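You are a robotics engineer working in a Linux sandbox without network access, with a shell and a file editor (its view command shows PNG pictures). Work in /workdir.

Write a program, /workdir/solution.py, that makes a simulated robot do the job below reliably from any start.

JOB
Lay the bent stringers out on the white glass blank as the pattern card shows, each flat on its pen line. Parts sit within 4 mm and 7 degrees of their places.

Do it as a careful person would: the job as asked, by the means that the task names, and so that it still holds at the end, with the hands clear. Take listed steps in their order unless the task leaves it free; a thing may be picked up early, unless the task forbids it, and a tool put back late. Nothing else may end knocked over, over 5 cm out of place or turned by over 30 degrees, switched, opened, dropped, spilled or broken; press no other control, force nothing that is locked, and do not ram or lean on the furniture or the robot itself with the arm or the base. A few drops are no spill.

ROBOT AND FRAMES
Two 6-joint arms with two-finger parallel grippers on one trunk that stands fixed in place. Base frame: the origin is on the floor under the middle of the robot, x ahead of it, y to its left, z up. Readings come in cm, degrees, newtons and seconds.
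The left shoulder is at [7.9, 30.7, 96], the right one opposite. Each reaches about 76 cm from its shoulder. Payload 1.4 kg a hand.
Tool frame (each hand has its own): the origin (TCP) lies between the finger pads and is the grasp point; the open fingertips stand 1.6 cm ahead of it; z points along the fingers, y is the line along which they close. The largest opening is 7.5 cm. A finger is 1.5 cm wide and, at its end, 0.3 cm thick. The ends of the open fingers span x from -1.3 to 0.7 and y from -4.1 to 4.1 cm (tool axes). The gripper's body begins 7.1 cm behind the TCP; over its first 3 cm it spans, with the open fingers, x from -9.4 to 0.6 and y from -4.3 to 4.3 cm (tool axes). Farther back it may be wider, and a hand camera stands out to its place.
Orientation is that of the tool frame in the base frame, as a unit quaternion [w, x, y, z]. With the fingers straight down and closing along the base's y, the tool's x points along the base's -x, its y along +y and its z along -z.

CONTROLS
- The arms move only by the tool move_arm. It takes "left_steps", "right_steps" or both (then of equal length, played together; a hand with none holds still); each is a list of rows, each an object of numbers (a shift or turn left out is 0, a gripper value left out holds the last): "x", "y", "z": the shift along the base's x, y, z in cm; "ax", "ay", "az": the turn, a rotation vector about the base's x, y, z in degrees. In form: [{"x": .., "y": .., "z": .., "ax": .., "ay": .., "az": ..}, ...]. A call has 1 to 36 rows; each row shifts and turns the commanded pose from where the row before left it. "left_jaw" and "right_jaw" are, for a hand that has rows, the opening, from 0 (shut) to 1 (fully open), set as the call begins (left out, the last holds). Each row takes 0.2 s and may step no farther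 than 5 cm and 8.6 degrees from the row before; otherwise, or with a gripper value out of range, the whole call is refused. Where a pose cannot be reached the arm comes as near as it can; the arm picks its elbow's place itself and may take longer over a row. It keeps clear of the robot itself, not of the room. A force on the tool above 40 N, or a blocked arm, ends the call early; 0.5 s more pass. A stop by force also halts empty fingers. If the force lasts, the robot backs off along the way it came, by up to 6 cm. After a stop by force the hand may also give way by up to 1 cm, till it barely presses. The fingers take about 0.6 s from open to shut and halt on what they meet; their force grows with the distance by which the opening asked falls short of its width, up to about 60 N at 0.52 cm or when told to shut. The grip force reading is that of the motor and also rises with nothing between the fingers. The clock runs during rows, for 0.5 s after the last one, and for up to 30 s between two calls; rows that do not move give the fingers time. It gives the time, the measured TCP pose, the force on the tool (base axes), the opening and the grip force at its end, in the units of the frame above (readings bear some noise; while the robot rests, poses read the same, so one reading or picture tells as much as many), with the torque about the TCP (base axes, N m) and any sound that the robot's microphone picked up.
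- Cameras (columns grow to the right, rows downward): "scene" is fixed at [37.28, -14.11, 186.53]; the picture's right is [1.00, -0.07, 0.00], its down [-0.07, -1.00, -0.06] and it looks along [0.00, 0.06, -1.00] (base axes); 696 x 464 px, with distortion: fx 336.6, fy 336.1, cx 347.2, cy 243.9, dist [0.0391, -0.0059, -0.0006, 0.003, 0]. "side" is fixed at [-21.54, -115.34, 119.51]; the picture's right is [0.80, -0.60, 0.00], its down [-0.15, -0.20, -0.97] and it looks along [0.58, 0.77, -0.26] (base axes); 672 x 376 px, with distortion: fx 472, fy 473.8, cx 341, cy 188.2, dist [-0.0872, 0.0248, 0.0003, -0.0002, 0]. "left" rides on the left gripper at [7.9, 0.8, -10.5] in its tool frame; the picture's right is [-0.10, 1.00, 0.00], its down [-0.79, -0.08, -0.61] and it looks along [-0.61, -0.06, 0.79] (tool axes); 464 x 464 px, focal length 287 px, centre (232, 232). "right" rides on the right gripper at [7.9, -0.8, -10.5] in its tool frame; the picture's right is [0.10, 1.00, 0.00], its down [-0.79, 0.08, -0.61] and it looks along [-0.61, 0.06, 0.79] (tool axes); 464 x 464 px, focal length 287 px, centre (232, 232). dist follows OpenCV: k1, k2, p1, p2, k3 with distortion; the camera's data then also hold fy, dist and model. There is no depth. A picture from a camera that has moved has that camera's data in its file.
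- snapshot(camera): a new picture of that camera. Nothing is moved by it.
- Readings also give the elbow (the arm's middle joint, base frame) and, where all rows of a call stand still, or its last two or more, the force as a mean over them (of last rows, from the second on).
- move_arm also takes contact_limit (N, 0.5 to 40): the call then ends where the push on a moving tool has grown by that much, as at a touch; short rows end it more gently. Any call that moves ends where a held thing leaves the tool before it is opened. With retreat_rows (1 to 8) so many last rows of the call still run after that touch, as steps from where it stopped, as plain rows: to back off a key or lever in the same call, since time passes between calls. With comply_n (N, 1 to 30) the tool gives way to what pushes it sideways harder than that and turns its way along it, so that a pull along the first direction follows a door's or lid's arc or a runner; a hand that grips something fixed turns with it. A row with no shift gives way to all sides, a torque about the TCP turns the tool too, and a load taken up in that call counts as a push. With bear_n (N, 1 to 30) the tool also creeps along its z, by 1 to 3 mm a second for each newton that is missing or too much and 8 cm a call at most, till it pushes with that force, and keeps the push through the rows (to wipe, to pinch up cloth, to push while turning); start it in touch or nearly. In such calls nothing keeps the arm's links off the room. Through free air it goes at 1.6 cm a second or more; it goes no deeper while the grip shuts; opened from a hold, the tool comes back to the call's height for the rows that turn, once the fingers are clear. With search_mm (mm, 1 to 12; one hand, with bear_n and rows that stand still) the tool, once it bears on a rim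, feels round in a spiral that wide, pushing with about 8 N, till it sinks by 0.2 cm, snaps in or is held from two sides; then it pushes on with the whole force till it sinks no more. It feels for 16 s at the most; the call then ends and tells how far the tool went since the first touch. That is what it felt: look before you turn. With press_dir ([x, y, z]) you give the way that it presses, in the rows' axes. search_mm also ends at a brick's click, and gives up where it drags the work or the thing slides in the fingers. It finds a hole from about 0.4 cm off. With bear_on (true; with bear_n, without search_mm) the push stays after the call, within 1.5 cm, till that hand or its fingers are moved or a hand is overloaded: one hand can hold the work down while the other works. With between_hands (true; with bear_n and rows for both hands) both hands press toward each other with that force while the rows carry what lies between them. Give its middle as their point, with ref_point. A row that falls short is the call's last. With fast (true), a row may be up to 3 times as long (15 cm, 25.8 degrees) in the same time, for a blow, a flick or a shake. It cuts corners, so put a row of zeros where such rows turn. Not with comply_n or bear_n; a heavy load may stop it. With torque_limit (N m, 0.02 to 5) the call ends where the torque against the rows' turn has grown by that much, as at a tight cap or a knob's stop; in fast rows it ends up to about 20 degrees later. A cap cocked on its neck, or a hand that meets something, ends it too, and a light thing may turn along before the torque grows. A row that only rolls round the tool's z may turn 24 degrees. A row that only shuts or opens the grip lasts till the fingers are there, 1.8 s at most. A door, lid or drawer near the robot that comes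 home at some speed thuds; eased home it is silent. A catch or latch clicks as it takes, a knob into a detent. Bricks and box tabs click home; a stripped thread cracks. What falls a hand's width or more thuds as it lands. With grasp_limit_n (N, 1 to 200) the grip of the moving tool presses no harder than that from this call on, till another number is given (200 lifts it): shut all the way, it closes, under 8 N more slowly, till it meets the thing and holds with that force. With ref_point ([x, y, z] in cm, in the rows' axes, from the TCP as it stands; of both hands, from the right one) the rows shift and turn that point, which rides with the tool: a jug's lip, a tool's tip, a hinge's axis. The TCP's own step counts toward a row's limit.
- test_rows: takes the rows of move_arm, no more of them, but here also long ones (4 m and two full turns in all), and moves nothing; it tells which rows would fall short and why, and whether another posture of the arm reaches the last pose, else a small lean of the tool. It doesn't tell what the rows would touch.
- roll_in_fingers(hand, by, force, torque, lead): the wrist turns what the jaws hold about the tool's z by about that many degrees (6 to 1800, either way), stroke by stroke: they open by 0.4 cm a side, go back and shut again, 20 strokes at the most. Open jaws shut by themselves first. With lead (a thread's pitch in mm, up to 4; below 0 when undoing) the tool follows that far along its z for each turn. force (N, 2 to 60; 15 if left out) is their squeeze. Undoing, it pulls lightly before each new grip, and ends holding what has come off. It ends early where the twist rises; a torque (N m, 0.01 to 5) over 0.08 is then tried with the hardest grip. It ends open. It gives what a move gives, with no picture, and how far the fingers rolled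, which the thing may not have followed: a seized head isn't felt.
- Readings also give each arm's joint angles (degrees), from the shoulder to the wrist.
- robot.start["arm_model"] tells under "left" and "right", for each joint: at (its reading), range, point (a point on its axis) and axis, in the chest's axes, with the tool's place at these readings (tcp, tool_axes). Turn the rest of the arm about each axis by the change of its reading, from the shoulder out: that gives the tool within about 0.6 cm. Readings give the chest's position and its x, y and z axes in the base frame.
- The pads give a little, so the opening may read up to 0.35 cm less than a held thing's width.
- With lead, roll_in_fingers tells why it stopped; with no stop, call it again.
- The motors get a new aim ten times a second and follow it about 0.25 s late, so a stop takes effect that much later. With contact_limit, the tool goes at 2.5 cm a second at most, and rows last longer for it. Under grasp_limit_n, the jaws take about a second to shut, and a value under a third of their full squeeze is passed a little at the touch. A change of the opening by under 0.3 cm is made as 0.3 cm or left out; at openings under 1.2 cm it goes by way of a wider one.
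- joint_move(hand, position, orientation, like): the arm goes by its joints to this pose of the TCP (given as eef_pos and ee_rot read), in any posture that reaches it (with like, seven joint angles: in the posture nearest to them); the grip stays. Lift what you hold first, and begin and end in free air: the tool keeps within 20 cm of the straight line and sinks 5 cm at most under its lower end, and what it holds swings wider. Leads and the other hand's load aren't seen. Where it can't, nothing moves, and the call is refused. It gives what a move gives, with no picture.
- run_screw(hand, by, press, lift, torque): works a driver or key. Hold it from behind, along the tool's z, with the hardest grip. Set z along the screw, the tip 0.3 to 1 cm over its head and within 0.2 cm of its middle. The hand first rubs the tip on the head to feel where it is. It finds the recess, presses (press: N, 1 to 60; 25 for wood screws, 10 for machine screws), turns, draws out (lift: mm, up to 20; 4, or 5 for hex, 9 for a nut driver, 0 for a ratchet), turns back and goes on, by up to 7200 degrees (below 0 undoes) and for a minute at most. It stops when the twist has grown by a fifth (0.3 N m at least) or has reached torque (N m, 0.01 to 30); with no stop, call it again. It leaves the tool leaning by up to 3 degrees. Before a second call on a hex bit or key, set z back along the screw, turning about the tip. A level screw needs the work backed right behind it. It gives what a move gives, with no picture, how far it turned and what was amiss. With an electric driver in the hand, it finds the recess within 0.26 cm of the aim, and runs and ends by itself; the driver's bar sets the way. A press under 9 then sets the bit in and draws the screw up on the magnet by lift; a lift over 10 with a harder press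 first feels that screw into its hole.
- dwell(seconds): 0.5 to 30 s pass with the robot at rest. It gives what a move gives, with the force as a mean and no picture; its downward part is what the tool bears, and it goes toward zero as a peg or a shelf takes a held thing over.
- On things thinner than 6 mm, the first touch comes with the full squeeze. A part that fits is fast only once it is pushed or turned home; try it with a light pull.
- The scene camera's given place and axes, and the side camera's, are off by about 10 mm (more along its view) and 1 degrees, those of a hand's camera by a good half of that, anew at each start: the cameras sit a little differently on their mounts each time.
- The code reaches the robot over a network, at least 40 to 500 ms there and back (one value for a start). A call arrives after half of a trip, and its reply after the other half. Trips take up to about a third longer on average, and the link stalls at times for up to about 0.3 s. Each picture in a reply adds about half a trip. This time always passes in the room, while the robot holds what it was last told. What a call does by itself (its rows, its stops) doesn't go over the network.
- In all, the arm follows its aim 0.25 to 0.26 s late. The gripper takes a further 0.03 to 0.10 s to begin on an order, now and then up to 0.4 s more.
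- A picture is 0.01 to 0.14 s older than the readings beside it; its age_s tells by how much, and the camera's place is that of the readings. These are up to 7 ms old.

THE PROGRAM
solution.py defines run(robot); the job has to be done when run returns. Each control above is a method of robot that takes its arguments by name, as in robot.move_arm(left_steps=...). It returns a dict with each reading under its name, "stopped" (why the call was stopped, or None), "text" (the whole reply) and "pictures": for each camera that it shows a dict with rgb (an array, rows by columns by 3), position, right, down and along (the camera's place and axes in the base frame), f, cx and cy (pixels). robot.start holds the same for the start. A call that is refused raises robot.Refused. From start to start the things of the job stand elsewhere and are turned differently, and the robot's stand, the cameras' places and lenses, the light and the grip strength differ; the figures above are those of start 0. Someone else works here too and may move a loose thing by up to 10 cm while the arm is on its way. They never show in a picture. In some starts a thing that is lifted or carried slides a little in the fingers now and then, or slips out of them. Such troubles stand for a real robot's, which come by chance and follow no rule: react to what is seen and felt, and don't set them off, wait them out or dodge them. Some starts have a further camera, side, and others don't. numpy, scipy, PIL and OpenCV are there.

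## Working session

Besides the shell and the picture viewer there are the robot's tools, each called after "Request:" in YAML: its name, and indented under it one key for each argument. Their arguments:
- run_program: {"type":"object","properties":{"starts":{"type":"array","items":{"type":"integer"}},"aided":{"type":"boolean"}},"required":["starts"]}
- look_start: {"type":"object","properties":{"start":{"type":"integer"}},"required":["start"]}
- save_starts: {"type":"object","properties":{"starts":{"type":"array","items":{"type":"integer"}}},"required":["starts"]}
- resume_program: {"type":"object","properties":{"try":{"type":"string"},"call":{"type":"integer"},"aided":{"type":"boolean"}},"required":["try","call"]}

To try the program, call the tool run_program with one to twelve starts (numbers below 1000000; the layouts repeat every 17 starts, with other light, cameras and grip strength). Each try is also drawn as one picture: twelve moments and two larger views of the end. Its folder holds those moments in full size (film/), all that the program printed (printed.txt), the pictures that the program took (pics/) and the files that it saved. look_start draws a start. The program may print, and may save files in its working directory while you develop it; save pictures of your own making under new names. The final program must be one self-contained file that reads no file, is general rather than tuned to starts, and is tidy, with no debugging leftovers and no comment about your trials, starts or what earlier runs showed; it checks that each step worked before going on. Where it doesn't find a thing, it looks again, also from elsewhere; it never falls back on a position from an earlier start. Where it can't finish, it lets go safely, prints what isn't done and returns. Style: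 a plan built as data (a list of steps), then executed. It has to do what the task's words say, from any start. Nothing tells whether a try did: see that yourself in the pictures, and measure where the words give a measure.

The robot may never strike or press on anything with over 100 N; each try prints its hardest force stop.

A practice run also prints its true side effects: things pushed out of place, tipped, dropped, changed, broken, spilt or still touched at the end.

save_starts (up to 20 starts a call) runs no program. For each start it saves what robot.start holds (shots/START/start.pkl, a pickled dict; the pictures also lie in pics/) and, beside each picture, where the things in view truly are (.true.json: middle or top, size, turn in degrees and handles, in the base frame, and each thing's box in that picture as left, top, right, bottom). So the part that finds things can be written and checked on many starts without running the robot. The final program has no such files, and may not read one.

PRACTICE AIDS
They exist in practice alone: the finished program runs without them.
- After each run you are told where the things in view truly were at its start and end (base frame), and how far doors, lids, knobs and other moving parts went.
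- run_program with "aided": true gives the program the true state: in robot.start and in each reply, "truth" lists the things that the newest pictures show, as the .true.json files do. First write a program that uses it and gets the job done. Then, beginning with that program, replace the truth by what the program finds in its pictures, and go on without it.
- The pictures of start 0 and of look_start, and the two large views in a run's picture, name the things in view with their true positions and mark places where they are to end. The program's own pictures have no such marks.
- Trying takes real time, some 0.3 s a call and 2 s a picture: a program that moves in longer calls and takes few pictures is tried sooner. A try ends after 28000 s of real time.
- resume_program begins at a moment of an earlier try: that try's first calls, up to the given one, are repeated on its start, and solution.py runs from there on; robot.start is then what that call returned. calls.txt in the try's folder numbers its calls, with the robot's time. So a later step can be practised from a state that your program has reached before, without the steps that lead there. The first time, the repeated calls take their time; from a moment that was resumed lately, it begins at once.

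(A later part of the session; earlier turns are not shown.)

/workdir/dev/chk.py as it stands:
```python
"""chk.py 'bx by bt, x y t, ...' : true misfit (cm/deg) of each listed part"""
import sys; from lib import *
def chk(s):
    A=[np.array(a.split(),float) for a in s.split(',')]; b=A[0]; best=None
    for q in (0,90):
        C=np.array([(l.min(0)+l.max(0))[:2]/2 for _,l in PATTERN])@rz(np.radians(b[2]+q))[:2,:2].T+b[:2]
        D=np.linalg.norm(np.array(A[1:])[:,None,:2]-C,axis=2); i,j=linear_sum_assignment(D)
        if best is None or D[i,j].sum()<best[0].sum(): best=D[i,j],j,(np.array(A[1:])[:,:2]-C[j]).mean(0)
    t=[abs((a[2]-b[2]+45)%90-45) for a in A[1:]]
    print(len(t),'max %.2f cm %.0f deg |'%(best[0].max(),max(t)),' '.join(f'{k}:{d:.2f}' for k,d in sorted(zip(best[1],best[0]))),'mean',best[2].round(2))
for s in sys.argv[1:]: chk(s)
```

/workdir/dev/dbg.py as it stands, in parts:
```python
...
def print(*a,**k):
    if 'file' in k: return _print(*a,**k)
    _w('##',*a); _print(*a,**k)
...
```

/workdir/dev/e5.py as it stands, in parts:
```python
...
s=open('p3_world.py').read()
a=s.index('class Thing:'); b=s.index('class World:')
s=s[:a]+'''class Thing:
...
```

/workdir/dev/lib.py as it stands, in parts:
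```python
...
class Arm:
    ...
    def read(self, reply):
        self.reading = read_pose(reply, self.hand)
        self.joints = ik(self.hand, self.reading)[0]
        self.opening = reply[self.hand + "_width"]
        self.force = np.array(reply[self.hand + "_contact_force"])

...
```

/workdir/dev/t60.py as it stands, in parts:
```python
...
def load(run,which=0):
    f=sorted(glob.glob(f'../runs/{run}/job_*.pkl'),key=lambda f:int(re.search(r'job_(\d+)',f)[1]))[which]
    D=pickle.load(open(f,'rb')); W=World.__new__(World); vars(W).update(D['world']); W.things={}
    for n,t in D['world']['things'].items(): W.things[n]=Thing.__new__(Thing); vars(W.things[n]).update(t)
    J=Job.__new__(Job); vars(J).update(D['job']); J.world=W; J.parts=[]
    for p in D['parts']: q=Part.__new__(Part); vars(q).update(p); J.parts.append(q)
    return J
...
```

```bash
cd /workdir/dev; cat p6_grasp.py
```

```text
# ------------------------------------------------------ planning the grasps

OPENINGS, LET_GO = (1.7, 1.2), 1.3
DEEPEST, DROP, HOVER = 0.42, 0.12, 4.5
STANDING = math.radians(78)
Move = namedtuple("Move", "cost part goal hand tool opening pressed grip")


def finger_profile(z):
    """The finger's back edge, front edge and thickness at a tool z."""
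    return [np.interp(-z, -FINGER[:, 0], FINGER[:, k]) for k in (1, 2, 3)]


def underside(opening, margin):
    """Points on the lower surface of the space that the fingers sweep as they shut, grown by a margin."""
    points = []
    for z in (TIP, 1.3, 0.9, 0.4, -0.4):
        back, front, thick = finger_profile(z)
        half = opening / 2 + thick + margin
        points += [(x, y, z) for x in np.linspace(back - margin, front + margin, 6 if z == TIP else 2)
                   for y in np.linspace(-half, half, 9)]
    return np.array(points)


def headroom(tools, points, relief):
    """How far each tool pose can sink before one of the points meets the relief."""
    P = apply(tools, points)
    return (P[..., 2] - relief.height(P)).min(-1)


def clearance(tools, opening, P):
    """For each tool pose, the distance of rods through the points P from the space that the fingers sweep."""
    x, y, z = apply(inv(tools), np.vstack([P, np.zeros(3)])).transpose(2, 0, 1)
    back, front, thick = finger_profile(z)
    return np.max([back - x, x - front, abs(y) - opening / 2 - thick, z - TIP], 0).min(1) - ROD


def points_near(part, others):
    P = np.vstack([other.points() for other in others] + [np.zeros((0, 3))])
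    return P[line_distance(P[:, :2], part.line()[:, :2]) < 2.5]


class Grasps:
    """The ways to pinch a part across one of its legs, with what each is likely to cost."""

    def __init__(self, part, others, relief, misses):
        self.part, self.card = part, relief.card
        found = [self.on_leg(leg, opening, points_near(part, others), relief)
                 for leg in range(len(part.shape) - 1) for opening in OPENINGS]
        self.cost, self.tools, self.openings, self.pressed, self.grips = (np.concatenate(a) for a in zip(*found))
        for miss in misses:
            self.cost += 1.5 * (np.linalg.norm(self.tools[:, :3, 3] - miss[:3, 3], axis=1) < 1.2)
        self.reach = {hand: self.reach_cost(hand, self.tools) for hand in SIDE}

    def on_leg(self, leg, opening, obstacles, relief):
        line = self.part.line()
        a, b = line[leg], line[leg + 1]
        length = np.linalg.norm(b - a)
        t, way, pitch, roll = np.array(list(itertools.product(
            np.linspace(0.7, length - 0.7, round(length / 0.35) - 2), (1, -1),
            np.radians(np.arange(-40, 41, 10)), np.radians([0, 15, -15])))).T
        u, spots = way[:, None] * unit(b - a), a + t[:, None] * unit(b - a)
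        y = Rotation.from_rotvec(u * roll[:, None]).apply(units(np.cross((0, 0, -1.0), u)))
        down = np.cross(u, y)
        z = Rotation.from_rotvec(y * pitch[:, None]).apply(down)
        R = np.stack([np.cross(y, z), y, z], 2)
        corner = np.c_[-0.55 * np.sign(pitch), 0 * t, TIP + 0 * t]
        tools = poses_of(R, spots - (R @ corner[..., None])[..., 0])
        sure, likely = (headroom(tools, underside(opening, margin), relief) for margin in (0.25, -0.1))
        ground = relief.height(apply(tools, underside(opening, -0.1)[:54])).reshape(-1, 6, 9).max(1)
        astride = np.ptp(ground, axis=1) > 0.3
        pressed = (likely < DEEPEST + 0.15) & ~astride
        depth = np.where(pressed, likely, np.clip(likely - 0.15, np.minimum(likely, 0.08), DEEPEST))
        tools = raised(tools, -depth)
        own = np.delete(along_lines([line], 0.2, 0)[0], along_lines([line], 0.2, 0)[2] == leg, 0)
        free = clearance(tools, opening, np.vstack([obstacles, own]))
        middle = apply(inv(tools), line.mean(0, keepdims=True))[:, 0]
        lean = np.arccos(-z[:, 2])
        awkward = 2.5 * lean ** 2 + 1.5 * pitch ** 2 + 3 * abs(roll)
        off_middle = (0.12 * np.linalg.norm(middle, axis=1) + 0.2 * (middle[:, 0] < 0)
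                      + 0.5 * np.clip(1.2 - np.minimum(t, length - t), 0, 1))
        cramped = (5 * np.clip(0.8 - free, 0, 1) ** 2 + 3 * np.clip(depth + 0.1 - sure - 0.15 * pressed, 0, 0.6)
                   + 0.5 * (opening < OPENINGS[0]))
        shallow = 10 * np.clip(0.08 - depth, 0, 1) + 2.5 * (astride & (likely < 0.3))
        cost = awkward + off_middle + cramped + shallow
        keep = (free > 0.1) & (depth > -0.12) & (lean < 0.8)
        grips = poses_of(np.stack([u, y, down], 2), spots)
        return cost[keep], tools[keep], np.full(keep.sum(), opening), pressed[keep], grips[keep]

    def reach_cost(self, hand, tools, spare=0.6):
        above = raised(tools, HOVER)
        margin = np.minimum(ik(hand, tools)[1], ik(hand, above)[1])
        cost, near = np.full(len(tools), np.inf), margin > 0.1
        if near.any():
            free = np.min([room(hand, T[near], OPENINGS[0], self.card) for T in (tools, above)], 0)
            tight = 12 * np.clip(0.35 - margin[near], 0, 1) ** 2 + 0.5 * np.clip(2.5 - free, 0, 2) ** 2
            cost[near] = np.where(free > spare, tight, np.inf)
        return cost

    def best(self, goals, others, downward=0.65, spare=0.6):
        """The cheapest move that sets the part down as one of the goals (parts), with room to spare, or None."""
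        moves = []
        for goal, hand in itertools.product(goals, SIDE):
            change = goal.T @ inv(self.part.T)
            some = np.flatnonzero(np.isfinite(self.reach[hand]) & (self.tools[:, :, 2] @ change[2] < -downward))
            if len(some):
                lays = change @ self.tools[some]
                cost = (self.cost[some] + self.reach[hand][some] + self.reach_cost(hand, lays, spare)
                        + 2.5 * np.arccos(np.clip(-lays[:, 2, 2], -1, 1)) ** 2 + 6 * lays[:, 2, 1] ** 2)
                cost[clearance(lays, LET_GO, points_near(goal, others)) < 0.2] = np.inf
                k = some[cost.argmin()]
                moves.append(Move(cost.min(), self.part, goal, hand,
                                  self.tools[k], self.openings[k], self.pressed[k], self.grips[k]))
        return cheapest(moves)


def cheapest(moves):
    return min((move for move in moves if move and move.cost < np.inf), key=lambda move: move.cost, default=None)


def ways_to_lie(part, line):
    """The poses, as parts, in which a part covers a level polyline without being turned over."""
    goals = []
    for order in (line, line[::-1]):
        T = rigid_fit(part.shape, order)
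        if abs(apply(T, part.shape) - order).max() < 0.2 and T[2, 2] * part.T[2, 2] > 0:
            goals.append(Part(part.kind, T))
    return goals


def misfit(part, line):
    """How far a part is from lying on a polyline: the shift (cm) of its middle or its ends, and its turn (degrees)."""
    def apart(goal):
        middles = [(part.shape.min(0) + part.shape.max(0)) / 2, part.samples.mean(0)]
        middle = np.linalg.norm(apply(part.T, middles) - apply(goal.T, middles), axis=1).max()
        ends = np.linalg.norm((part.line() - goal.line())[:, :2], axis=1).max()
        return max(middle, 0.75 * ends), gap(part.T, goal.T)[1]

    return min(map(apart, ways_to_lie(part, line)), key=lambda g: g[0] + g[1] / 15, default=(np.inf, np.inf))


def parking_places(part, relief, allowed, count):
    """Random level poses, among the allowed ones, in which the part would rest firmly; the nearest first."""
    random, goals = np.random.default_rng(0), []
    upright = pose(rx(0 if part.T[2, 2] > 0 else np.pi))
    firm = max(-0.45, 0.7 * overhang(part.shape, part.samples.mean(0)))
    for x, y, turn in random.uniform((-13, -46, -np.pi), (12, 46, np.pi), (2500, 3)):
        T = relief.table @ planar(x, y, turn, 0) @ upright
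        P = apply(T, np.vstack([part.shape, part.samples]))
        heights = relief.height(P)
        around = relief.height(P + np.array([[[0.5, 0.5, 0]], [[0.5, -0.5, 0]], [[-0.5, 0.5, 0]], [[-0.5, -0.5, 0]]]))
        on_table = apply(inv(relief.table), P)[:, 0].min() > 2 - TABLE_FRONT
        if (on_table and around.max() < min(heights.max() + 0.12, TABLE + 2.5)
                and overhang(P[heights > heights.max() - 0.12], P.mean(0)) < firm and allowed(P)):
            goals.append(Part(part.kind, raised(T, heights.max() + ROD - T[2, 3])))
            if len(goals) == count:
                break
    return sorted(goals, key=lambda goal: np.linalg.norm(goal.T[:2, 3] - (part.T[:2, 3] + relief.table[:2, 3]) / 2))


def tipped(part, angle):
    """The level part, turned up by an angle about its last leg."""
    before, corner = part.line()[-3:-1]
    turn = pose(rot(angle * unit(np.cross(before - corner, (0, 0, 1.0)))))
    return Part(part.kind, shifted(turn @ shifted(part.T, -corner), corner))


# ---------------------------------------------------------- moving the blank

LEAN, LIFT, INSET = math.radians(30), 1.4, 5.0


def squared(B):
    """The blank's pose with those of its axes that lie nearest to the robot's."""
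    return B @ pose(rz(wrap(4 * heading(B)) / 4 - heading(B)))


def blank_grid(step, half=BLANK_HALF):
    ticks = np.linspace(-half, half, round(2 * half / step) + 1)
    return flat(list(itertools.product(ticks, ticks)))


def beyond_blank(B, P):
    """How far points lie outside the blank's outline; below zero inside."""
    return abs(apply(inv(B), P)[:, :2]).max(1) - BLANK_HALF


def resting_blank(x, y, turn, relief):
    """The pose in which the blank comes to rest with its middle there, and whether it neither rocks nor slopes much."""
    P = apply(planar(x, y, turn, 0), blank_grid(0.45))
    P[:, 2] = np.where(apply(inv(relief.table), P)[:, 0] > 0.5 - TABLE_FRONT, relief.height(P, relief.fixed), TABLE - 5)
    rows = np.c_[P[:, :2] - (x, y), np.ones(len(P))]
    planes = np.array([linprog((dx, dy, 1), -rows, -P[:, 2], bounds=(None, None)).x
                       for dx in (-1.2, 1.2) for dy in (-1.2, 1.2)])
    a, b, z = planes.mean(0)
    firm = np.ptp(planes[:, :2], axis=0).max() < 0.025 and math.hypot(a, b) < 0.14
    return pose(rot((b, -a, 0)) @ rz(turn), (x, y, z)) @ pose(None, (0, 0, BLANK_THICK)), firm


def outer_tip(hand):
    """The middle of the end of the open finger that faces away from the robot's middle."""
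    return np.array([-0.05, SIDE[hand] * JAW / 2, TIP])


def outer_finger(hand):
    """Points on the end and the outside of that finger."""
    return np.array([(x, SIDE[hand] * (JAW / 2 + y), z) for z in (TIP, 1.2, 0.8, 0.4, 0, -0.6)
                     for back, front, thick in [finger_profile(z)]
                     for x in np.linspace(back, front, 5) for y in (0, thick)])


def blank_hold(B, hand, pitch, out=0.0, turn=(0, 0, 0)):
    """The tool's pose that leans outward and sets its outer fingertip against the foot of the blank's side."""
    s, B = SIDE[hand], squared(B)
    R = rot(turn) @ B[:3, :3] @ rot((-s * LEAN, pitch, 0)) @ DOWN
    return pose(R, apply(B, (0, s * (BLANK_HALF + out), -BLANK_THICK)) - R @ outer_tip(hand))


def hold_pitch(hand, places, card):
    """The least pitch of the tool with which a hand can hold and lift the blank at all these places, or None."""
    for pitch in np.radians([0, -6, 6, -12, 12, -18, -24]):
        tools = np.array([raised(blank_hold(B, hand, pitch, out), up)
                          for B in places for out in (1, -INSET) for up in (0, 4.5)])
        if ik(hand, tools)[1].min() > 0.06 and room(hand, tools, JAW, card).min() > 0.3:
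            return pitch
    return None


def low_pose(B, relief):
    """The blank, leaning only sideways, as low as it can be carried there; if it tips, it soon meets the ground."""
    B, quarters = planar(*B[:2, 3], heading(squared(B)), 0), inv(squared(B)) @ B
    x, y = np.arange(-BLANK_HALF, BLANK_HALF, 0.4), np.linspace(-BLANK_HALF, BLANK_HALF, 57)
    under = [relief.height(apply(B, flat(list(itertools.product(x, y + dy)))), relief.fixed)
             for dy in np.arange(-2, 2.1)]
    ground = np.maximum(np.reshape(under, (-1, len(y))).max(0), TABLE + MAT_THICK)
    needed = ground + LIFT + 0.4 * (ground > TABLE + 0.5) * (abs(y) > 9)
    slope = min(np.linspace(-0.14, 0.14, 29), key=lambda a: (needed - a * y).max() + 2 * abs(a))
    return raised(B, (needed - slope * y).max() + BLANK_THICK) @ pose(rx(slope)) @ quarters


class Clasp:
    """Both hands, with the blank between their outer fingers."""

    def __init__(self, pitches, relief):
        self.pitches, self.relief, self.inset, self.rise = pitches, relief, 0.0, {}
        self.shift, self.turn = ({arm: np.zeros(3) for arm in pitches} for _ in range(2))

    def set_off(self, B):
        """Works out how far above the blank's foot the fingertips come to stand beside it at B."""
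        for arm, pitch in self.pitches.items():
            P = apply(blank_hold(B, arm.hand, pitch, 0.4), outer_finger(arm.hand))
            self.rise[arm] = max(-0.4, (self.relief.height(P, self.relief.fixed) - P[:, 2]).max())

    def hold(self, arm, B, out, up, turn=(0, 0, 0)):
        return raised(blank_hold(B, arm.hand, self.pitches[arm], out, turn), up + self.rise[arm])

    def go(self, B, out, up=0.0, step=0.5):
        """Commands the fingertips to so far outside and above their places on the blank at B."""
        slide({arm: arm.aim(shifted(self.hold(arm, B, out, up, self.turn[arm]), self.shift[arm]))
               for arm in self.pitches}, step, still=2)
        note("blank", self, B, out, up)

    def lacks(self, B, up):
        """What each fingertip lacks of its place."""
        return np.array([apply(self.hold(arm, B, 0, up), outer_tip(arm.hand)) - apply(arm.tool(), outer_tip(arm.hand))
                         for arm in self.pitches])

    def make_up(self, B, up=0.0, shares=(0.7, 0.7, 0.8)):
        """Adds to the commands what the hands lack, except for the squeeze; tells whether they still hold."""
        lacks, across = self.lacks(B, up), squared(B)[:3, 1]
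        inward = lacks @ across
        for arm, lack in zip(self.pitches, lacks - np.outer(inward - inward.mean(), across)):
            self.shift[arm] = np.clip(self.shift[arm] + lack * shares, -2, (2, 2, 4))
            turn = rotvec(self.hold(arm, B, 0, up)[:3, :3] @ arm.tool()[:3, :3].T)
            self.turn[arm] = np.clip(self.turn[arm] + 0.7 * turn, -0.2, 0.2)
        return inward[0] - inward[1] < 1.2 * self.inset

    def squeeze(self, B):
        """Closes in on the blank step by step, with the fingertips bearing only lightly on the table."""
        self.set_off(B)
        for _ in range(2):
            self.go(B, 0.9, 0.6, 1.0)
            self.make_up(B, 0.6)
        self.go(B, 0.9, -0.1)
        for self.inset in np.arange(0.0, INSET + 0.1):
            self.go(B, -self.inset, -0.1)
            self.make_up(B, shares=(0.6, 0, 0))
            for arm in self.pitches:
                self.shift[arm][2] += max(0, arm.force[2] - 5) / 20
            if np.ptp([arm.force[1] for arm in self.pitches]) > 38:
                break

    def carry(self, B):
        """Takes the blank to a pose, and lifts on till neither hand hangs low."""
        for _ in range(4):
            self.go(B, -self.inset)
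            if not self.make_up(B):
                raise Trouble("the blank slipped from the hands")
            if self.lacks(B, 0)[:, 2].max() < 0.4:
                break

    def release(self, B):
        """Lowers each hand till it bears on something, and takes the fingers off the blank."""
        for up in (0.7, 0.4, 0.1, -0.2):
            self.go(B, -self.inset, up, 0.3)
            for arm in self.pitches:
                self.shift[arm][2] += 0.3 * (arm.force[2] > 4)
        self.set_off(B)
        for arm in self.pitches:
            self.shift[arm][2], self.turn[arm][:] = 0, 0
        self.go(B, 0.9, 0.1)
```

```bash
cd /workdir/dev; export OMP_NUM_THREADS=1; cat > fs.py <<'E'
import sys,pickle,glob,os,numpy as np
np.set_printoptions(precision=1,suppress=True,linewidth=200)
for d in sorted(glob.glob('/workdir/runs/0[2-9]*/replies.pkl')):
    if int(d.split('/')[3][:3])<24: continue
    if 'passed its limit' not in open(os.path.dirname(d)+'/printed.txt').read(): continue
    st,R=pickle.load(open(d,'rb'))
    log=open(os.path.dirname(d)+'/debug.txt').read().split('\n')
    for i,(k,o,r,c) in enumerate(R):
        if r.get('stopped'):
            print('==',d.split('/')[3],i+1,r['stopped'][:40])
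            j=[n for n,l in enumerate(log) if l.startswith(f'[{i+1}] ##')]
            if j: print('   ',log[j[0]-1][:170])
            for q in range(i-3,i+1):
                k2,o2,r2,c2=R[q]
                if k2!='move_arm': print('    snap'); continue
                for h in ('left','right'):
                    if h+'_steps' in o2:
                        S=np.array([[s['x'],s['y'],s['z']] for s in o2[h+'_steps']])
                        print('   ',h,len(S),S.sum(0),'jaw',o2.get(h+'_jaw'),'pos',np.array(r2[h+'_eef_pos']),'F',np.array(r2[h+'_contact_force']),'w',r2[h+'_width'])
E
python3 fs.py
```

```text
== 024_start42 418 stopped in row 10 (left hand): the force
    [417] blank [32.1 14.4 78. ] roll 0 out -5.0 | [ 0.6 -0.6  0.2] [ 2. -1. -1.] F[-5. 13. -4.] | [-0.4  0.4 -0.1] [-1.  1. -1.] F[  1. -20.  -2.] 
    left 9 [-0.3  3.4 -0.1] jaw None pos [29.2 18.4 80.3] F [-4.7 12.9 -3.7] w 7.5
    right 9 [-0.1  3.3  0.6] jaw None pos [35.2  3.9 80.8] F [  1.3 -17.8  -3. ] w 7.51
    left 9 [-0.3  3.2 -0.2] jaw None pos [29.1 21.5 80.3] F [-9.  11.9 -3.4] w 7.5
    right 9 [0.  3.2 0.1] jaw None pos [35.1  7.  80.8] F [  0.5 -19.1  -2.9] w 7.51
    left 3 [-0.2  0.1 -0.2] jaw None pos [29.  21.6 80.3] F [-5.  13.3 -3.7] w 7.5
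    right 3 [0.1 0.2 0.1] jaw None pos [35.1  7.  80.9] F [  1.  -19.6  -2.5] w 7.51
    left 10 [-0.2  0.  -2.2] jaw None pos [28.4 21.7 78.8] F [0.5 6.5 7.7] w 7.46
    right 10 [ 0.   0.1 -1.9] jaw None pos [35.1  6.7 79.1] F [ 1.6 -2.9  0.2] w 7.5
== 024_start42 518 stopped in row 1 (right hand): the force
    [513] PICK v83 green [ 35.5 -14.3  74.4] ->11 right cost 0.2 open 1.7 pr True z [-0.02 -0.   -1.  ] share 0.98 moved 0.04 0.2 t=934
    right 4 [ 0.  -0.  -3.1] jaw None pos [ 35.6 -15.2  77.6] F [-2.2 -0.9  1.6] w 1.72
    right 2 [ 0.3 -0.2 -0.6] jaw None pos [ 35.8 -15.4  77. ] F [-1.3 -0.5  1.3] w 1.72
    right 4 [ 0.1 -0.  -1.3] jaw None pos [ 35.9 -15.4  75.8] F [1.8 1.  6.5] w 1.72
    right 2 [0. 0. 0.] jaw 0.0 pos [ 35.9 -15.3  75.9] F [0.4 0.3 2.7] w 0.2
== 025_start50 118 stopped in row 2 (right hand): the force
    [113] PICK v9 red [ 37.3 -22.6  74.4] ->3 right cost 0.5 open 1.7 pr True z [ 0.    0.2  -0.98] share 0.97 moved 0.04 0.4 t=228
    right 4 [-0.   0.  -3.1] jaw None pos [ 35.8 -23.2  77.1] F [-1.   0.1  2. ] w 1.73
    right 2 [-0.   0.2 -0.4] jaw None pos [ 35.7 -23.   76.6] F [-2.1 -0.4  1.3] w 1.73
    right 4 [ 0.1  0.  -1.3] jaw None pos [ 35.6 -23.   75.5] F [-1.6 -0.2 10.5] w 1.73
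    right 2 [0. 0. 0.] jaw 0.0 pos [ 35.5 -23.   75.6] F [-1.4  0.4  4.7] w 0.19
== 026_start43 546 stopped in row 4 (left hand): the force 
    [545] blank [ 38.8 -14.1  75.7] roll 0 out -5.0 | [-0.2  2.3 -0.5] [8. 1. 0.] F[-2. 33. 18.] | [-0.3  3.6  1.1] [ 7.  1. -1.] F[ 5. -2. -4.] 
    left 9 [ 0.1 -3.1  0.1] jaw None pos [38.5 -1.1 80.2] F [-0.4 13.8 -2.3] w 7.49
    right 9 [-0.2 -3.  -0. ] jaw None pos [ 39.5 -15.8  78.1] F [  3.6 -12.7  -6.9] w 7.49
    left 9 [-0.  -2.8 -1.5] jaw None pos [38.5 -3.2 78. ] F [ 1.2 13.6  2. ] w 7.49
    right 9 [-0.3 -2.8 -0.7] jaw None pos [ 39.2 -17.9  78.3] F [  0.9 -11.3  -5.6] w 7.49
    left 10 [-0.  -3.6  0.4] jaw None pos [38.4 -4.  77.5] F [-2.1 33.4 17.7] w 7.52
    right 10 [-0.1 -3.5 -0.3] jaw None pos [ 39.  -19.5  79.2] F [ 5.2 -1.7 -4.5] w 7.49
    left 11 [ 0.1 -4.2  0.5] jaw None pos [38.5 -3.5 77.2] F [6.3 1.  4. ] w 7.49
    right 11 [ 0.1 -3.8 -1. ] jaw None pos [ 39.1 -20.2  79.1] F [ 0.2 -0.6  0.2] w 7.49
== 026_start43 768 stopped in row 1 (right hand): the force
    [763] PICK v154 blue [ 46.5 -16.5  75. ] ->13 right cost 0.7 open 1.7 pr True z [ 0.1  -0.13 -0.99] share 0.97 moved 0.06 0.2 t=1873
    right 4 [ 0.1 -0.  -3.1] jaw None pos [ 48.9 -16.5  78. ] F [-0.1 -0.1  1.7] w 1.73
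    right 2 [ 0.1 -0.2 -0.4] jaw None pos [ 48.9 -16.8  77.6] F [-3.  -1.6  1.1] w 1.73
    right 4 [ 0.1  0.  -1.5] jaw None pos [ 49.  -16.9  76.3] F [0.8 0.2 6.1] w 1.76
    right 2 [0. 0. 0.] jaw 0.0 pos [ 49.1 -16.9  76.4] F [-5.7 -1.6  0.7] w 0.22
== 027_start34 429 stopped in row 1 (right hand): the force
    [424] PICK v73 black [ 39.5 -16.1  75. ] ->4 right cost 0.3 open 1.7 pr True z [-0.01  0.   -1.  ] share 0.98 moved 0.03 0.2 t=774
    right 4 [-0.  -0.  -3.1] jaw None pos [ 39.9 -13.7  78.4] F [-2.2  0.8  2.1] w 1.76
    right 2 [ 0.3 -0.1 -0.6] jaw None pos [ 40.1 -13.9  77.9] F [-3.  -1.   0.4] w 1.76
    right 4 [ 0.1  0.1 -1.5] jaw None pos [ 40.1 -13.9  76.5] F [-2.8 -1.5  7.4] w 1.73
    right 2 [0. 0. 0.] jaw 0.0 pos [ 40.2 -13.9  76.5] F [5.  1.6 3.7] w 0.19
== 027_start36 769 stopped in row 1 (left hand): the force 
    [762] PICK v133 green [49.5  8.1 75.1] ->8 left cost 0.4 open 1.7 pr True z [ 0.    0.01 -1.  ] share 0.98 moved 0.08 0.3 t=1967
    left 2 [ 0.  -0.1  0.3] jaw None pos [48.5  8.5 78.2] F [-4.3  3.  -0.6] w 1.7
    left 4 [-0.2  0.  -1.7] jaw None pos [48.1  8.7 76.9] F [0.7 0.6 1.7] w 1.7
    left 2 [ 0.   0.  -0.3] jaw None pos [48.   8.6 76.7] F [-6.5  3.6  6.4] w 1.73
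    left 2 [0. 0. 0.] jaw 0.0 pos [48.   8.7 76.8] F [-3.8  2.4  0.2] w 0.21
== 028_start51 500 stopped in row 1 (right hand): the force
    [495] PICK v85 red [ 38. -17.  75.] ->5 right cost 0.4 open 1.7 pr True z [-0. -0. -1.] share 0.92 moved 0.10 0.4 t=923
    right 4 [ 0.  -0.2 -3.1] jaw None pos [ 39.1 -17.4  78. ] F [-1.   0.7  1.1] w 1.74
    right 2 [-0.  -0.1 -0.5] jaw None pos [ 39.  -17.6  77.4] F [0.4 0.3 2.1] w 1.74
    right 4 [ 0.1  0.1 -1.4] jaw None pos [ 39.  -17.6  76.1] F [-3.6 -0.7  7.3] w 1.74
    right 2 [0. 0. 0.] jaw 0.0 pos [ 39.1 -17.6  76.2] F [2.6 2.5 3.6] w 0.2
== 028_start57 92 stopped in row 2 (right hand): the force
    [87] PICK v4 red [ 32.6 -19.3  74.3] ->7 right cost 0.4 open 1.7 pr True z [ 0.01  0.01 -1.  ] share 0.97 moved 0.05 0.3 t=298
    right 4 [ 0.   0.  -3.1] jaw None pos [ 30.9 -18.9  77.1] F [-0.5  0.4  1.7] w 1.7
    right 2 [ 0.3 -0.  -0.4] jaw None pos [ 31.2 -18.9  76.6] F [-2.9 -1.1  1.7] w 1.7
    right 4 [ 0.  -0.  -1.2] jaw None pos [ 31.2 -19.   75.6] F [-1.4 -0.6 10.8] w 1.7
    right 2 [0. 0. 0.] jaw 0.0 pos [ 31.1 -18.9  75.6] F [-3.3 -1.   1.5] w 0.18
== 029_start61 100 stopped in row 1 (right hand): the force
    [95] PICK v6 red [ 33.6 -23.4  74.3] ->3 right cost 0.2 open 1.7 pr True z [ 0.05  0.01 -1.  ] share 0.97 moved 0.03 0.2 t=293
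    right 4 [-0.  -0.1 -3.1] jaw None pos [ 33.7 -25.1  77.1] F [-0.3  0.1  0.3] w 1.68
    right 2 [ 0.2  0.  -0.4] jaw None pos [ 33.8 -25.1  76.7] F [-2.7 -0.8  1.7] w 1.68
    right 4 [ 0.1  0.  -1.4] jaw None pos [ 33.9 -25.   75.5] F [-4.2 -0.3 11.1] w 1.68
    right 2 [0. 0. 0.] jaw 0.0 pos [ 34.1 -24.9  75.6] F [2.6 0.2 3.5] w 0.2
== 029_start62 327 stopped in row 2 (right hand): the force
    [322] PICK v50 orange [48.6 -5.9 75. ] ->12 right cost 0.7 open 1.7 pr True z [ 0.02  0.18 -0.98] share 0.97 moved 0.01 0.1 t=587
    right 4 [-0.   0.  -3.1] jaw None pos [49.7 -6.  78.1] F [-7.2 -2.8  1.8] w 1.69
    right 2 [-0.   0.2 -0.4] jaw None pos [49.7 -5.9 77.8] F [1.3 1.1 0.9] w 1.69
    right 4 [-0.   0.  -1.8] jaw None pos [49.6 -6.  76.4] F [4.2 1.9 9.4] w 1.69
    right 2 [0. 0. 0.] jaw 0.0 pos [49.5 -5.8 76.5] F [-3.5 -1.6  1.4] w 0.21
== 033_start77 575 stopped in row 1 (left hand): the force 
    [570] PICK v109 red [46.6 -4.8 74.2] ->3 left cost 2.0 open 1.7 pr True z [ 0.07 -0.15 -0.99] share 0.97 moved 0.11 0.6 t=1078
    left 4 [ 0.  -0.1 -3.1] jaw None pos [44.  -4.2 77.7] F [-1.5  1.   1.8] w 1.7
    left 2 [ 0.1 -0.1 -0.3] jaw None pos [44.1 -4.2 77.3] F [-5.4  4.4  1.2] w 1.7
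    left 4 [ 0.1 -0.1 -1.5] jaw None pos [44.  -4.2 76.1] F [-3.6  3.3  7.1] w 1.7
    left 2 [0. 0. 0.] jaw 0.0 pos [43.8 -4.5 76.3] F [ 5.6 -4.1  2.9] w 0.2
== 036_start94 1128 stopped in row 1 (right hand): the force
    [1123] PICK v189 blue [ 46.5 -17.5  74.2] ->13 right cost 3.3 open 1.7 pr True z [ 0.2   0.29 -0.94] share 0.97 moved 0.32 0.3 t=2814
    right 4 [-0.1  0.3 -3.2] jaw None pos [ 43.6 -17.5  77. ] F [-0.1 -0.1  1.8] w 1.68
    right 2 [ 0.5 -0.6 -0.5] jaw None pos [ 44.1 -18.3  76.4] F [-0.9  0.3  0.9] w 1.68
    right 4 [ 0.   0.2 -1.4] jaw None pos [ 44.  -18.1  75.3] F [-2.8 -1.6 12.4] w 1.69
    right 2 [0. 0. 0.] jaw 0.0 pos [ 44.  -17.9  75.4] F [-4.6 -0.3  1.6] w 0.2
== 037_start10 1306 stopped in row 1 (right hand): the force
    [1301] PICK v215 red [37.6 -3.6 75. ] ->3 right cost 0.4 open 1.7 pr True z [-0. -0. -1.] share 0.97 moved 0.03 0.2 t=3393
    right 4 [ 0.1  0.  -3.1] jaw None pos [39.1 -3.9 78.5] F [-0.5  0.1  1.9] w 1.74
    right 2 [ 0.2 -0.2 -0.6] jaw None pos [39.2 -4.1 77.8] F [-0.6 -0.1  2.4] w 1.74
    right 4 [ 0.2 -0.1 -1.5] jaw None pos [39.2 -4.2 76.5] F [3.2 4.7 9. ] w 1.74
    right 2 [0. 0. 0.] jaw 0.0 pos [39.  -4.1 76.5] F [-3.5 -2.3  0.2] w 0.2
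== 037_start10 1796 stopped in row 2 (right hand): the force
    [1789] PICK v303 green [ 40.1 -18.5  75. ] ->11 right cost 0.3 open 1.7 pr True z [ 0.  0. -1.] share 0.98 moved 0.01 0.3 t=4754
    right 2 [-0.1 -0.2  0.1] jaw None pos [ 39.  -18.1  77.5] F [0.2 1.1 0.1] w 1.75
    right 4 [-0.   0.  -1.3] jaw None pos [ 38.9 -18.2  76.4] F [0.6 1.2 2. ] w 1.75
    right 2 [ 0.   0.  -0.2] jaw None pos [ 39.  -18.2  76.3] F [-0.5  0.3  5.9] w 1.75
    right 2 [0. 0. 0.] jaw 0.0 pos [ 39.  -18.1  76.4] F [-2.2 -1.6  1. ] w 0.2
```

Request:
run_program:
  starts: [105,106,108,109,113]

```text
start 105: the program ran to its end; ended at 765 s after 456 calls; force stops 0; side effects: none; picture: runs/041_start105/film.png
truly, at the start (base frame, cm): white glass blank middle [43.5, -12.5, 74.5], turned -90.0 degrees; long corner stringer middle [48.4, 15.4, 74.8], turned 38.0 degrees; long corner stringer middle [40.9, 13.2, 76.0], turned 99.0 degrees; long corner stringer middle [45.1, -15.6, 74.9], turned -150.0 degrees; long corner stringer middle [49.5, 20.0, 75.8], turned -49.0 degrees; hook stringer middle [34.6, 9.4, 75.8], turned -94.0 degrees; hook stringer middle [42.6, 8.8, 75.8], turned -94.0 degrees; short corner stringer middle [33.6, -6.6, 74.9], turned 113.0 degrees; short corner stringer middle [49.9, -10.9, 75.0], turned -71.0 degrees; short corner stringer middle [37.3, -15.7, 74.9], turned 76.0 degrees; short corner stringer middle [49.6, -32.9, 75.8], turned -41.0 degrees; square loop stringer middle [49.6, -12.0, 74.9], turned 136.0 degrees; square loop stringer middle [40.6, -18.7, 74.9], turned -168.0 degrees; zigzag stringer middle [46.3, -44.8, 75.8], turned -86.0 degrees; zigzag stringer middle [51.0, -44.4, 75.8], turned -86.0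 degrees; ribbed cooling slab middle [40.9, 15.9, 74.8], turned -94.0 degrees
truly, at the end (base frame, cm): white glass blank middle [43.5, -12.5, 74.5], turned -90.0 degrees; long corner stringer middle [50.5, -5.4, 74.9], turned 0.0 degrees; long corner stringer middle [36.5, -5.6, 74.9], turned 89.0 degrees; long corner stringer middle [50.6, -19.6, 74.9], turned -89.0 degrees; long corner stringer middle [36.5, -19.5, 74.9], turned -180.0 degrees; hook stringer middle [42.5, -11.8, 74.9], turned 180.0 degrees; hook stringer middle [44.2, -13.2, 74.9], turned 0.0 degrees; short corner stringer middle [35.4, -4.3, 74.9], turned 90.0 degrees; short corner stringer middle [51.6, -4.1, 74.9], turned 0.0 degrees; short corner stringer middle [35.4, -20.5, 74.9], turned 180.0 degrees; short corner stringer middle [51.8, -20.9, 74.9], turned -90.0 degrees; square loop stringer middle [51.6, -12.5, 74.9], turned 0.0 degrees; square loop stringer middle [35.4, -12.6, 74.9], turned 180.0 degrees; zigzag stringer middle [43.5, -19.7, 74.9], turned -91.0 degrees; zigzag stringer middle [43.6, -5.4, 74.9], turned 90.0 degrees; yellow pane middle [29.0, 67.5, 80.2], turned -180.0 degrees

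start 106: the program ran to its end; ended at 756 s after 424 calls; force stops 0; side effects: none; picture: runs/041_start106/film.png
truly, at the start (base frame, cm): white glass blank middle [37.9, -0.6, 74.5], turned -93.0 degrees; long corner stringer middle [39.1, 13.1, 75.6], turned -44.0 degrees; long corner stringer middle [32.7, 23.9, 76.0], turned -93.0 degrees; long corner stringer middle [25.2, 5.5, 74.9], turned -120.0 degrees; long corner stringer middle [46.7, 32.2, 75.8], turned -48.0 degrees; hook stringer middle [32.1, 21.3, 75.8], turned -93.0 degrees; hook stringer middle [40.1, 20.9, 75.8], turned -93.0 degrees; short corner stringer middle [48.2, -30.4, 74.1], turned 125.0 degrees; short corner stringer middle [30.4, -3.5, 74.9], turned 180.0 degrees; short corner stringer middle [45.5, 6.2, 74.9], turned -126.0 degrees; short corner stringer middle [41.1, -28.3, 75.8], turned -33.0 degrees; square loop stringer middle [47.8, -13.4, 74.6], turned -123.0 degrees; square loop stringer middle [34.5, -1.0, 74.9], turned 87.0 degrees; zigzag stringer middle [39.4, -40.5, 75.8], turned -78.0 degrees; zigzag stringer middle [44.1, -39.5, 75.8], turned -78.0 degrees; ribbed cooling slab middle [38.2, 27.9, 74.8], turned -93.0 degrees
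truly, at the end (base frame, cm): white glass blank middle [37.9, -0.6, 74.5], turned -93.0 degrees; long corner stringer middle [31.1, 6.7, 74.9], turned 89.0 degrees; long corner stringer middle [30.7, -7.3, 74.9], turned 177.0 degrees; long corner stringer middle [45.2, 6.1, 74.9], turned -2.0 degrees; long corner stringer middle [44.6, -8.0, 74.9], turned -93.0 degrees; hook stringer middle [37.0, 0.3, 74.9], turned 178.0 degrees; hook stringer middle [38.7, -1.4, 74.9], turned -2.0 degrees; short corner stringer middle [29.3, -8.2, 74.9], turned 177.0 degrees; short corner stringer middle [45.7, -9.3, 74.9], turned -92.0 degrees; short corner stringer middle [46.4, 7.3, 74.9], turned -3.0 degrees; short corner stringer middle [30.1, 8.1, 74.9], turned 88.0 degrees; square loop stringer middle [29.7, -0.2, 74.9], turned 178.0 degrees; square loop stringer middle [46.0, -1.1, 74.9], turned -2.0 degrees; zigzag stringer middle [38.3, 6.5, 74.9], turned 87.0 degrees; zigzag stringer middle [37.4, -7.9, 74.9], turned -93.0 degrees; ribbed cooling slab middle [35.0, -36.4, 74.8], turned -78.0 degrees

start 108: the program ran to its end; ended at 1181 s after 685 calls; force stops 0; side effects: none; picture: runs/041_start108/film.png
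truly, at the start (base frame, cm): white glass blank middle [48.5, -2.5, 74.5], turned -90.0 degrees; long corner stringer middle [34.2, 36.6, 74.1], turned -110.0 degrees; long corner stringer middle [55.8, 33.0, 75.7], turned 142.0 degrees; long corner stringer middle [54.8, 30.7, 75.8], turned -49.0 degrees; hook stringer middle [39.9, 20.2, 75.8], turned -94.0 degrees; hook stringer middle [47.8, 19.6, 75.8], turned -94.0 degrees; short corner stringer middle [45.1, -29.8, 75.7], turned -88.0 degrees; short corner stringer middle [61.3, -37.7, 74.1], turned -3.0 degrees; short corner stringer middle [33.1, -20.3, 74.1], turned -118.0 degrees; short corner stringer middle [56.4, -24.8, 75.8], turned -48.0 degrees; square loop stringer middle [61.9, -35.4, 74.1], turned 71.0 degrees; square loop stringer middle [60.3, 1.3, 74.7], turned 19.0 degrees; zigzag stringer middle [51.6, -36.1, 75.8], turned -93.0 degrees; zigzag stringer middle [56.4, -36.4, 75.8], turned -93.0 degrees; ribbed cooling slab middle [46.2, 26.6, 74.8], turned -94.0 degrees; ribbed cooling slab middle [48.4, -30.9, 74.8], turned -93.0 degrees
truly, at the end (base frame, cm): white glass blank middle [48.5, -2.5, 74.5], turned -90.0 degrees; long corner stringer middle [41.4, -9.5, 74.9], turned 180.0 degrees; long corner stringer middle [55.6, -9.5, 74.9], turned -90.0 degrees; long corner stringer middle [41.5, 4.6, 74.9], turned 90.0 degrees; long corner stringer middle [55.5, 4.5, 74.9], turned 0.0 degrees; hook stringer middle [47.7, -1.8, 74.9], turned -180.0 degrees; hook stringer middle [49.3, -3.2, 74.9], turned 0.0 degrees; short corner stringer middle [56.8, -10.7, 74.9], turned -89.0 degrees; short corner stringer middle [40.2, 5.7, 74.9], turned 90.0 degrees; short corner stringer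 middle [40.4, -10.7, 74.9], turned -179.0 degrees; short corner stringer middle [56.7, 5.7, 74.9], turned 0.0 degrees; square loop stringer middle [40.4, -2.5, 74.9], turned -180.0 degrees; square loop stringer middle [56.8, -2.5, 74.9], turned 0.0 degrees; zigzag stringer middle [48.6, 4.6, 74.9], turned 90.0 degrees; zigzag stringer middle [48.5, -9.7, 74.9], turned -89.0 degrees; matchbox middle [43.0, 65.0, 74.9], turned -20.0 degrees

start 109: the program ran to its end; ended at 814 s after 504 calls; force stops 0; side effects: none; picture: runs/041_start109/film.png
truly, at the start (base frame, cm): white glass blank middle [43.5, -7.5, 74.5], turned -90.0 degrees; long corner stringer middle [52.4, 32.0, 75.2], turned -62.0 degrees; long corner stringer middle [38.5, 31.3, 75.4], turned 49.0 degrees; long corner stringer middle [51.3, 10.0, 74.7], turned 178.0 degrees; long corner stringer middle [52.7, 27.8, 75.8], turned -55.0 degrees; hook stringer middle [36.8, 18.8, 75.8], turned -100.0 degrees; hook stringer middle [44.6, 17.4, 75.8], turned -100.0 degrees; short corner stringer middle [48.4, -26.2, 75.7], turned -175.0 degrees; short corner stringer middle [29.7, -11.1, 74.5], turned 77.0 degrees; short corner stringer middle [33.1, -17.7, 74.9], turned 145.0 degrees; short corner stringer middle [49.9, -27.5, 75.8], turned -41.0 degrees; square loop stringer middle [46.5, -25.0, 75.7], turned -177.0 degrees; square loop stringer middle [34.4, -18.2, 75.0], turned 146.0 degrees; zigzag stringer middle [46.6, -39.4, 75.8], turned -86.0 degrees; zigzag stringer middle [51.4, -39.0, 75.8], turned -86.0 degrees; ribbed cooling slab middle [43.7, 24.6, 74.8], turned -100.0 degrees
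truly, at the end (base frame, cm): white glass blank middle [43.6, -7.5, 74.5], turned -90.0 degrees; long corner stringer middle [50.5, -14.4, 74.9], turned -90.0 degrees; long corner stringer middle [36.8, -0.5, 74.9], turned 90.0 degrees; long corner stringer middle [36.7, -14.5, 74.9], turned -180.0 degrees; long corner stringer middle [50.5, -0.5, 74.9], turned 0.0 degrees; hook stringer middle [42.7, -6.7, 74.9], turned -180.0 degrees; hook stringer middle [44.5, -8.2, 74.9], turned 1.0 degrees; short corner stringer middle [51.8, 0.7, 74.9], turned 0.0 degrees; short corner stringer middle [35.5, 0.6, 74.9], turned 90.0 degrees; short corner stringer middle [35.5, -15.7, 74.9], turned -179.0 degrees; short corner stringer middle [51.7, -15.8, 74.9], turned -90.0 degrees; square loop stringer middle [35.5, -7.6, 74.9], turned 180.0 degrees; square loop stringer middle [51.7, -7.6, 74.9], turned 0.0 degrees; zigzag stringer middle [43.5, -14.7, 74.9], turned -90.0 degrees; zigzag stringer middle [43.7, -0.4, 74.9], turned 90.0 degrees; yellow pane middle [29.0, 72.5, 80.2], turned -180.0 degrees
Trouble: the blank is not where it was

start 113: the program ran to its end; ended at 836 s after 453 calls; force stops 0; side effects: none; picture: runs/041_start113/film.png
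truly, at the start (base frame, cm): white glass blank middle [47.6, -5.9, 74.5], turned 174.0 degrees; long corner stringer middle [41.4, 7.8, 75.0], turned 76.0 degrees; long corner stringer middle [57.9, 32.1, 75.1], turned 2.0 degrees; long corner stringer middle [55.4, 33.7, 74.6], turned 111.0 degrees; long corner stringer middle [60.0, 24.4, 75.8], turned -47.0 degrees; hook stringer middle [45.4, 13.4, 75.8], turned -92.0 degrees; hook stringer middle [53.4, 13.1, 75.8], turned -92.0 degrees; short corner stringer middle [32.9, -38.9, 74.1], turned -103.0 degrees; short corner stringer middle [54.8, -10.6, 74.9], turned -46.0 degrees; short corner stringer middle [59.1, -26.2, 74.1], turned -161.0 degrees; short corner stringer middle [57.6, -31.4, 75.8], turned -49.0 degrees; square loop stringer middle [51.5, -10.8, 75.0], turned 107.0 degrees; square loop stringer middle [50.2, -45.2, 75.5], turned -97.0 degrees; zigzag stringer middle [52.6, -42.7, 75.8], turned -94.0 degrees; zigzag stringer middle [57.4, -43.0, 75.8], turned -94.0 degrees; matchbox middle [43.0, 60.0, 74.9], turned -20.0 degrees
truly, at the end (base frame, cm): white glass blank middle [47.6, -5.9, 74.5], turned 174.0 degrees; long corner stringer middle [39.8, -12.2, 74.9], turned 174.0 degrees; long corner stringer middle [41.5, 1.9, 74.9], turned 84.0 degrees; long corner stringer middle [55.2, 0.5, 74.9], turned -7.0 degrees; long corner stringer middle [53.9, -13.5, 74.9], turned -96.0 degrees; hook stringer middle [48.5, -5.3, 74.9], turned 82.0 degrees; hook stringer middle [46.7, -6.7, 74.9], turned -96.0 degrees; short corner stringer middle [40.2, 3.0, 74.9], turned 84.0 degrees; short corner stringer middle [55.1, -14.9, 74.9], turned -96.0 degrees; short corner stringer middle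 [38.5, -13.2, 74.9], turned 174.0 degrees; short corner stringer middle [56.4, 1.4, 74.9], turned -6.0 degrees; square loop stringer middle [46.7, -13.9, 74.9], turned -95.0 degrees; square loop stringer middle [48.5, 2.1, 74.9], turned 84.0 degrees; zigzag stringer middle [40.5, -5.4, 74.9], turned 174.0 degrees; zigzag stringer middle [54.8, -6.4, 74.9], turned -6.0 degrees; matchbox middle [43.0, 60.0, 74.9], turned -20.0 degrees
```

```bash
cd /workdir/dev; export OMP_NUM_THREADS=1 OPENBLAS_NUM_THREADS=1
python3 chk.py "43.5 -12.5 -90,50.5 -5.4 0,36.5 -5.6 89,50.6 -19.6 -89,36.5 -19.5 -180,42.5 -11.8 180,44.2 -13.2 0,35.4 -4.3 90,51.6 -4.1 0,35.4 -20.5 180,51.8 -20.9 -90,51.6 -12.5 0,35.4 -12.6 180,43.5 -19.7 -91,43.6 -5.4 90" \
"37.9 -0.6 -93,31.1 6.7 89,30.7 -7.3 177,45.2 6.1 -2,44.6 -8.0 -93,37.0 0.3 178,38.7 -1.4 -2,29.3 -8.2 177,45.7 -9.3 -92,46.4 7.3 -3,30.1 8.1 88,29.7 -0.2 178,46.0 -1.1 -2,38.3 6.5 87,37.4 -7.9 -93" \
"48.5 -2.5 -90,41.4 -9.5 180,55.6 -9.5 -90,41.5 4.6 90,55.5 4.5 0,47.7 -1.8 -180,49.3 -3.2 0,56.8 -10.7 -89,40.2 5.7 90,40.4 -10.7 -179,56.7 5.7 0,40.4 -2.5 -180,56.8 -2.5 0,48.6 4.6 90,48.5 -9.7 -89" \
"43.6 -7.5 -90,50.5 -14.4 -90,36.8 -0.5 90,36.7 -14.5 -180,50.5 -0.5 0,42.7 -6.7 -180,44.5 -8.2 1,51.8 0.7 0,35.5 0.6 90,35.5 -15.7 -179,51.7 -15.8 -90,35.5 -7.6 180,51.7 -7.6 0,43.5 -14.7 -90,43.7 -0.4 90" \
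"47.6 -5.9 174,39.8 -12.2 174,41.5 1.9 84,55.2 0.5 -7,53.9 -13.5 -96,48.5 -5.3 82,46.7 -6.7 -96,40.2 3.0 84,55.1 -14.9 -96,38.5 -13.2 174,56.4 1.4 -6,46.7 -13.9 -95,48.5 2.1 84,40.5 -5.4 174,54.8 -6.4 -6"
md5sum ../solution.py bak/final_039.py ../runs/041_start113/solution.py; grep -n "^ *#" ../solution.py | cut -c1-140; grep -n -i "truth\|trial\|start [0-9]" ../solution.py | cut -c1-140; cat ../runs/0{39,40,41}_start*/printed.txt | cut -c1-70 | sort | uniq -c
python3 - <<'E'
import ast,re
s=open('/workdir/solution.py').read(); t=ast.parse(s)
names=[n.name for n in ast.walk(t) if isinstance(n,(ast.FunctionDef,ast.ClassDef))]
names+=[x.id for n in t.body if isinstance(n,ast.Assign) for tg in n.targets for x in ast.walk(tg) if isinstance(x,ast.Name)]
names+=[(a.asname or a.name) for n in t.body if isinstance(n,(ast.Import,ast.ImportFrom)) for a in n.names]
print('used once:',[n for n in set(names) if len(re.findall(r'\b'+n+r'\b',s))<2])
E
```

```text
14 max 0.22 cm 1 deg | 0:0.14 1:0.22 2:0.10 3:0.22 4:0.10 5:0.10 6:0.00 7:0.22 8:0.00 9:0.14 10:0.14 11:0.10 12:0.22 13:0.00 mean [ 0.01 -0.01]
14 max 0.18 cm 2 deg | 0:0.09 1:0.09 2:0.09 3:0.18 4:0.18 5:0.09 6:0.17 7:0.16 8:0.08 9:0.07 10:0.09 11:0.11 12:0.07 13:0.17 mean [-0.03 -0.  ]
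14 max 0.20 cm 1 deg | 0:0.10 1:0.10 2:0.00 3:0.00 4:0.10 5:0.10 6:0.10 7:0.10 8:0.20 9:0.14 10:0.14 11:0.00 12:0.14 13:0.00 mean [ 0.03 -0.  ]
14 max 0.20 cm 1 deg | 0:0.14 1:0.14 2:0.10 3:0.00 4:0.20 5:0.14 6:0.10 7:0.10 8:0.10 9:0.00 10:0.14 11:0.10 12:0.10 13:0.10 mean [ 0.01 -0.02]
14 max 0.26 cm 2 deg | 0:0.13 1:0.09 2:0.12 3:0.20 4:0.19 5:0.21 6:0.17 7:0.15 8:0.08 9:0.21 10:0.26 11:0.08 12:0.02 13:0.26 mean [-0.01  0.  ]
71011f52759225ee90736504d3860ac4  ../solution.py
71011f52759225ee90736504d3860ac4  bak/final_039.py
71011f52759225ee90736504d3860ac4  ../runs/041_start113/solution.py
21:# ---------------------------------------------------------------- geometry
114:# -------------------------------------------------------------- kinematics
183:# ------------------------------------------------- the things of the job
240:# ---------------------------------------------------------------- pictures
396:# ------------------------------------ where the cameras and large things are
402:# What is allowed for in turn to make a view fit: a shift of the things that don't, and a factor on the joints' play.
885:# ------------------------------------------------------------ the stringers
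1210:# -------------------------------------------------------------------- arms
1413:# ------------------------------------------------------ planning the grasps
1580:# ---------------------------------------------------------- moving the blank
1725:# ------------------------------------------------------------------ the job
1727:# Where a hand looks from: ahead of and outward from the middle of a place, and from which direction (degrees).
1734:# Shift and turn (degrees) up to which a part counts as laid: at first, when laid often, and with the blank aside.
1736:# How far a part may have turned and shifted since it was last seen: loose, just laid, and in the fingers.
1763:    # What is known
1831:    # Looking
1937:    # Planning the moves
2011:    # Moving one part
2185:    # Moving the blank
2231:    # The steps of the plan; each tells whether it worked
403:TRIALS = [(0, 1), (0, 3), (0.4, 1), (1.5, 1), (0, 7)]
649:    def locate(self, view, trials, rods=()):
656:        for doubt, view.slack in trials:
850:            world.locate(view, TRIALS[:1])
879:            fix = world.locate(view, [trial for trial in TRIALS if not trial[0]])
1861:        fix = self.world.locate(view, TRIALS, rods)
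      5 Trouble: the arm stopped: stopped in row 1 (right hand): the force on 
      2 Trouble: the blank is not where it was
      1 Trouble: the fingers do not hold the black stringer; they are 0.00 cm 
      1 Trouble: the fingers do not hold the blue stringer; they are 0.00 cm a
      1 Trouble: the fingers do not hold the red stringer; they are 0.00 cm ap
      1 Trouble: the fingers do not hold the red stringer; they are 0.59 cm ap
used once: ['run']
```

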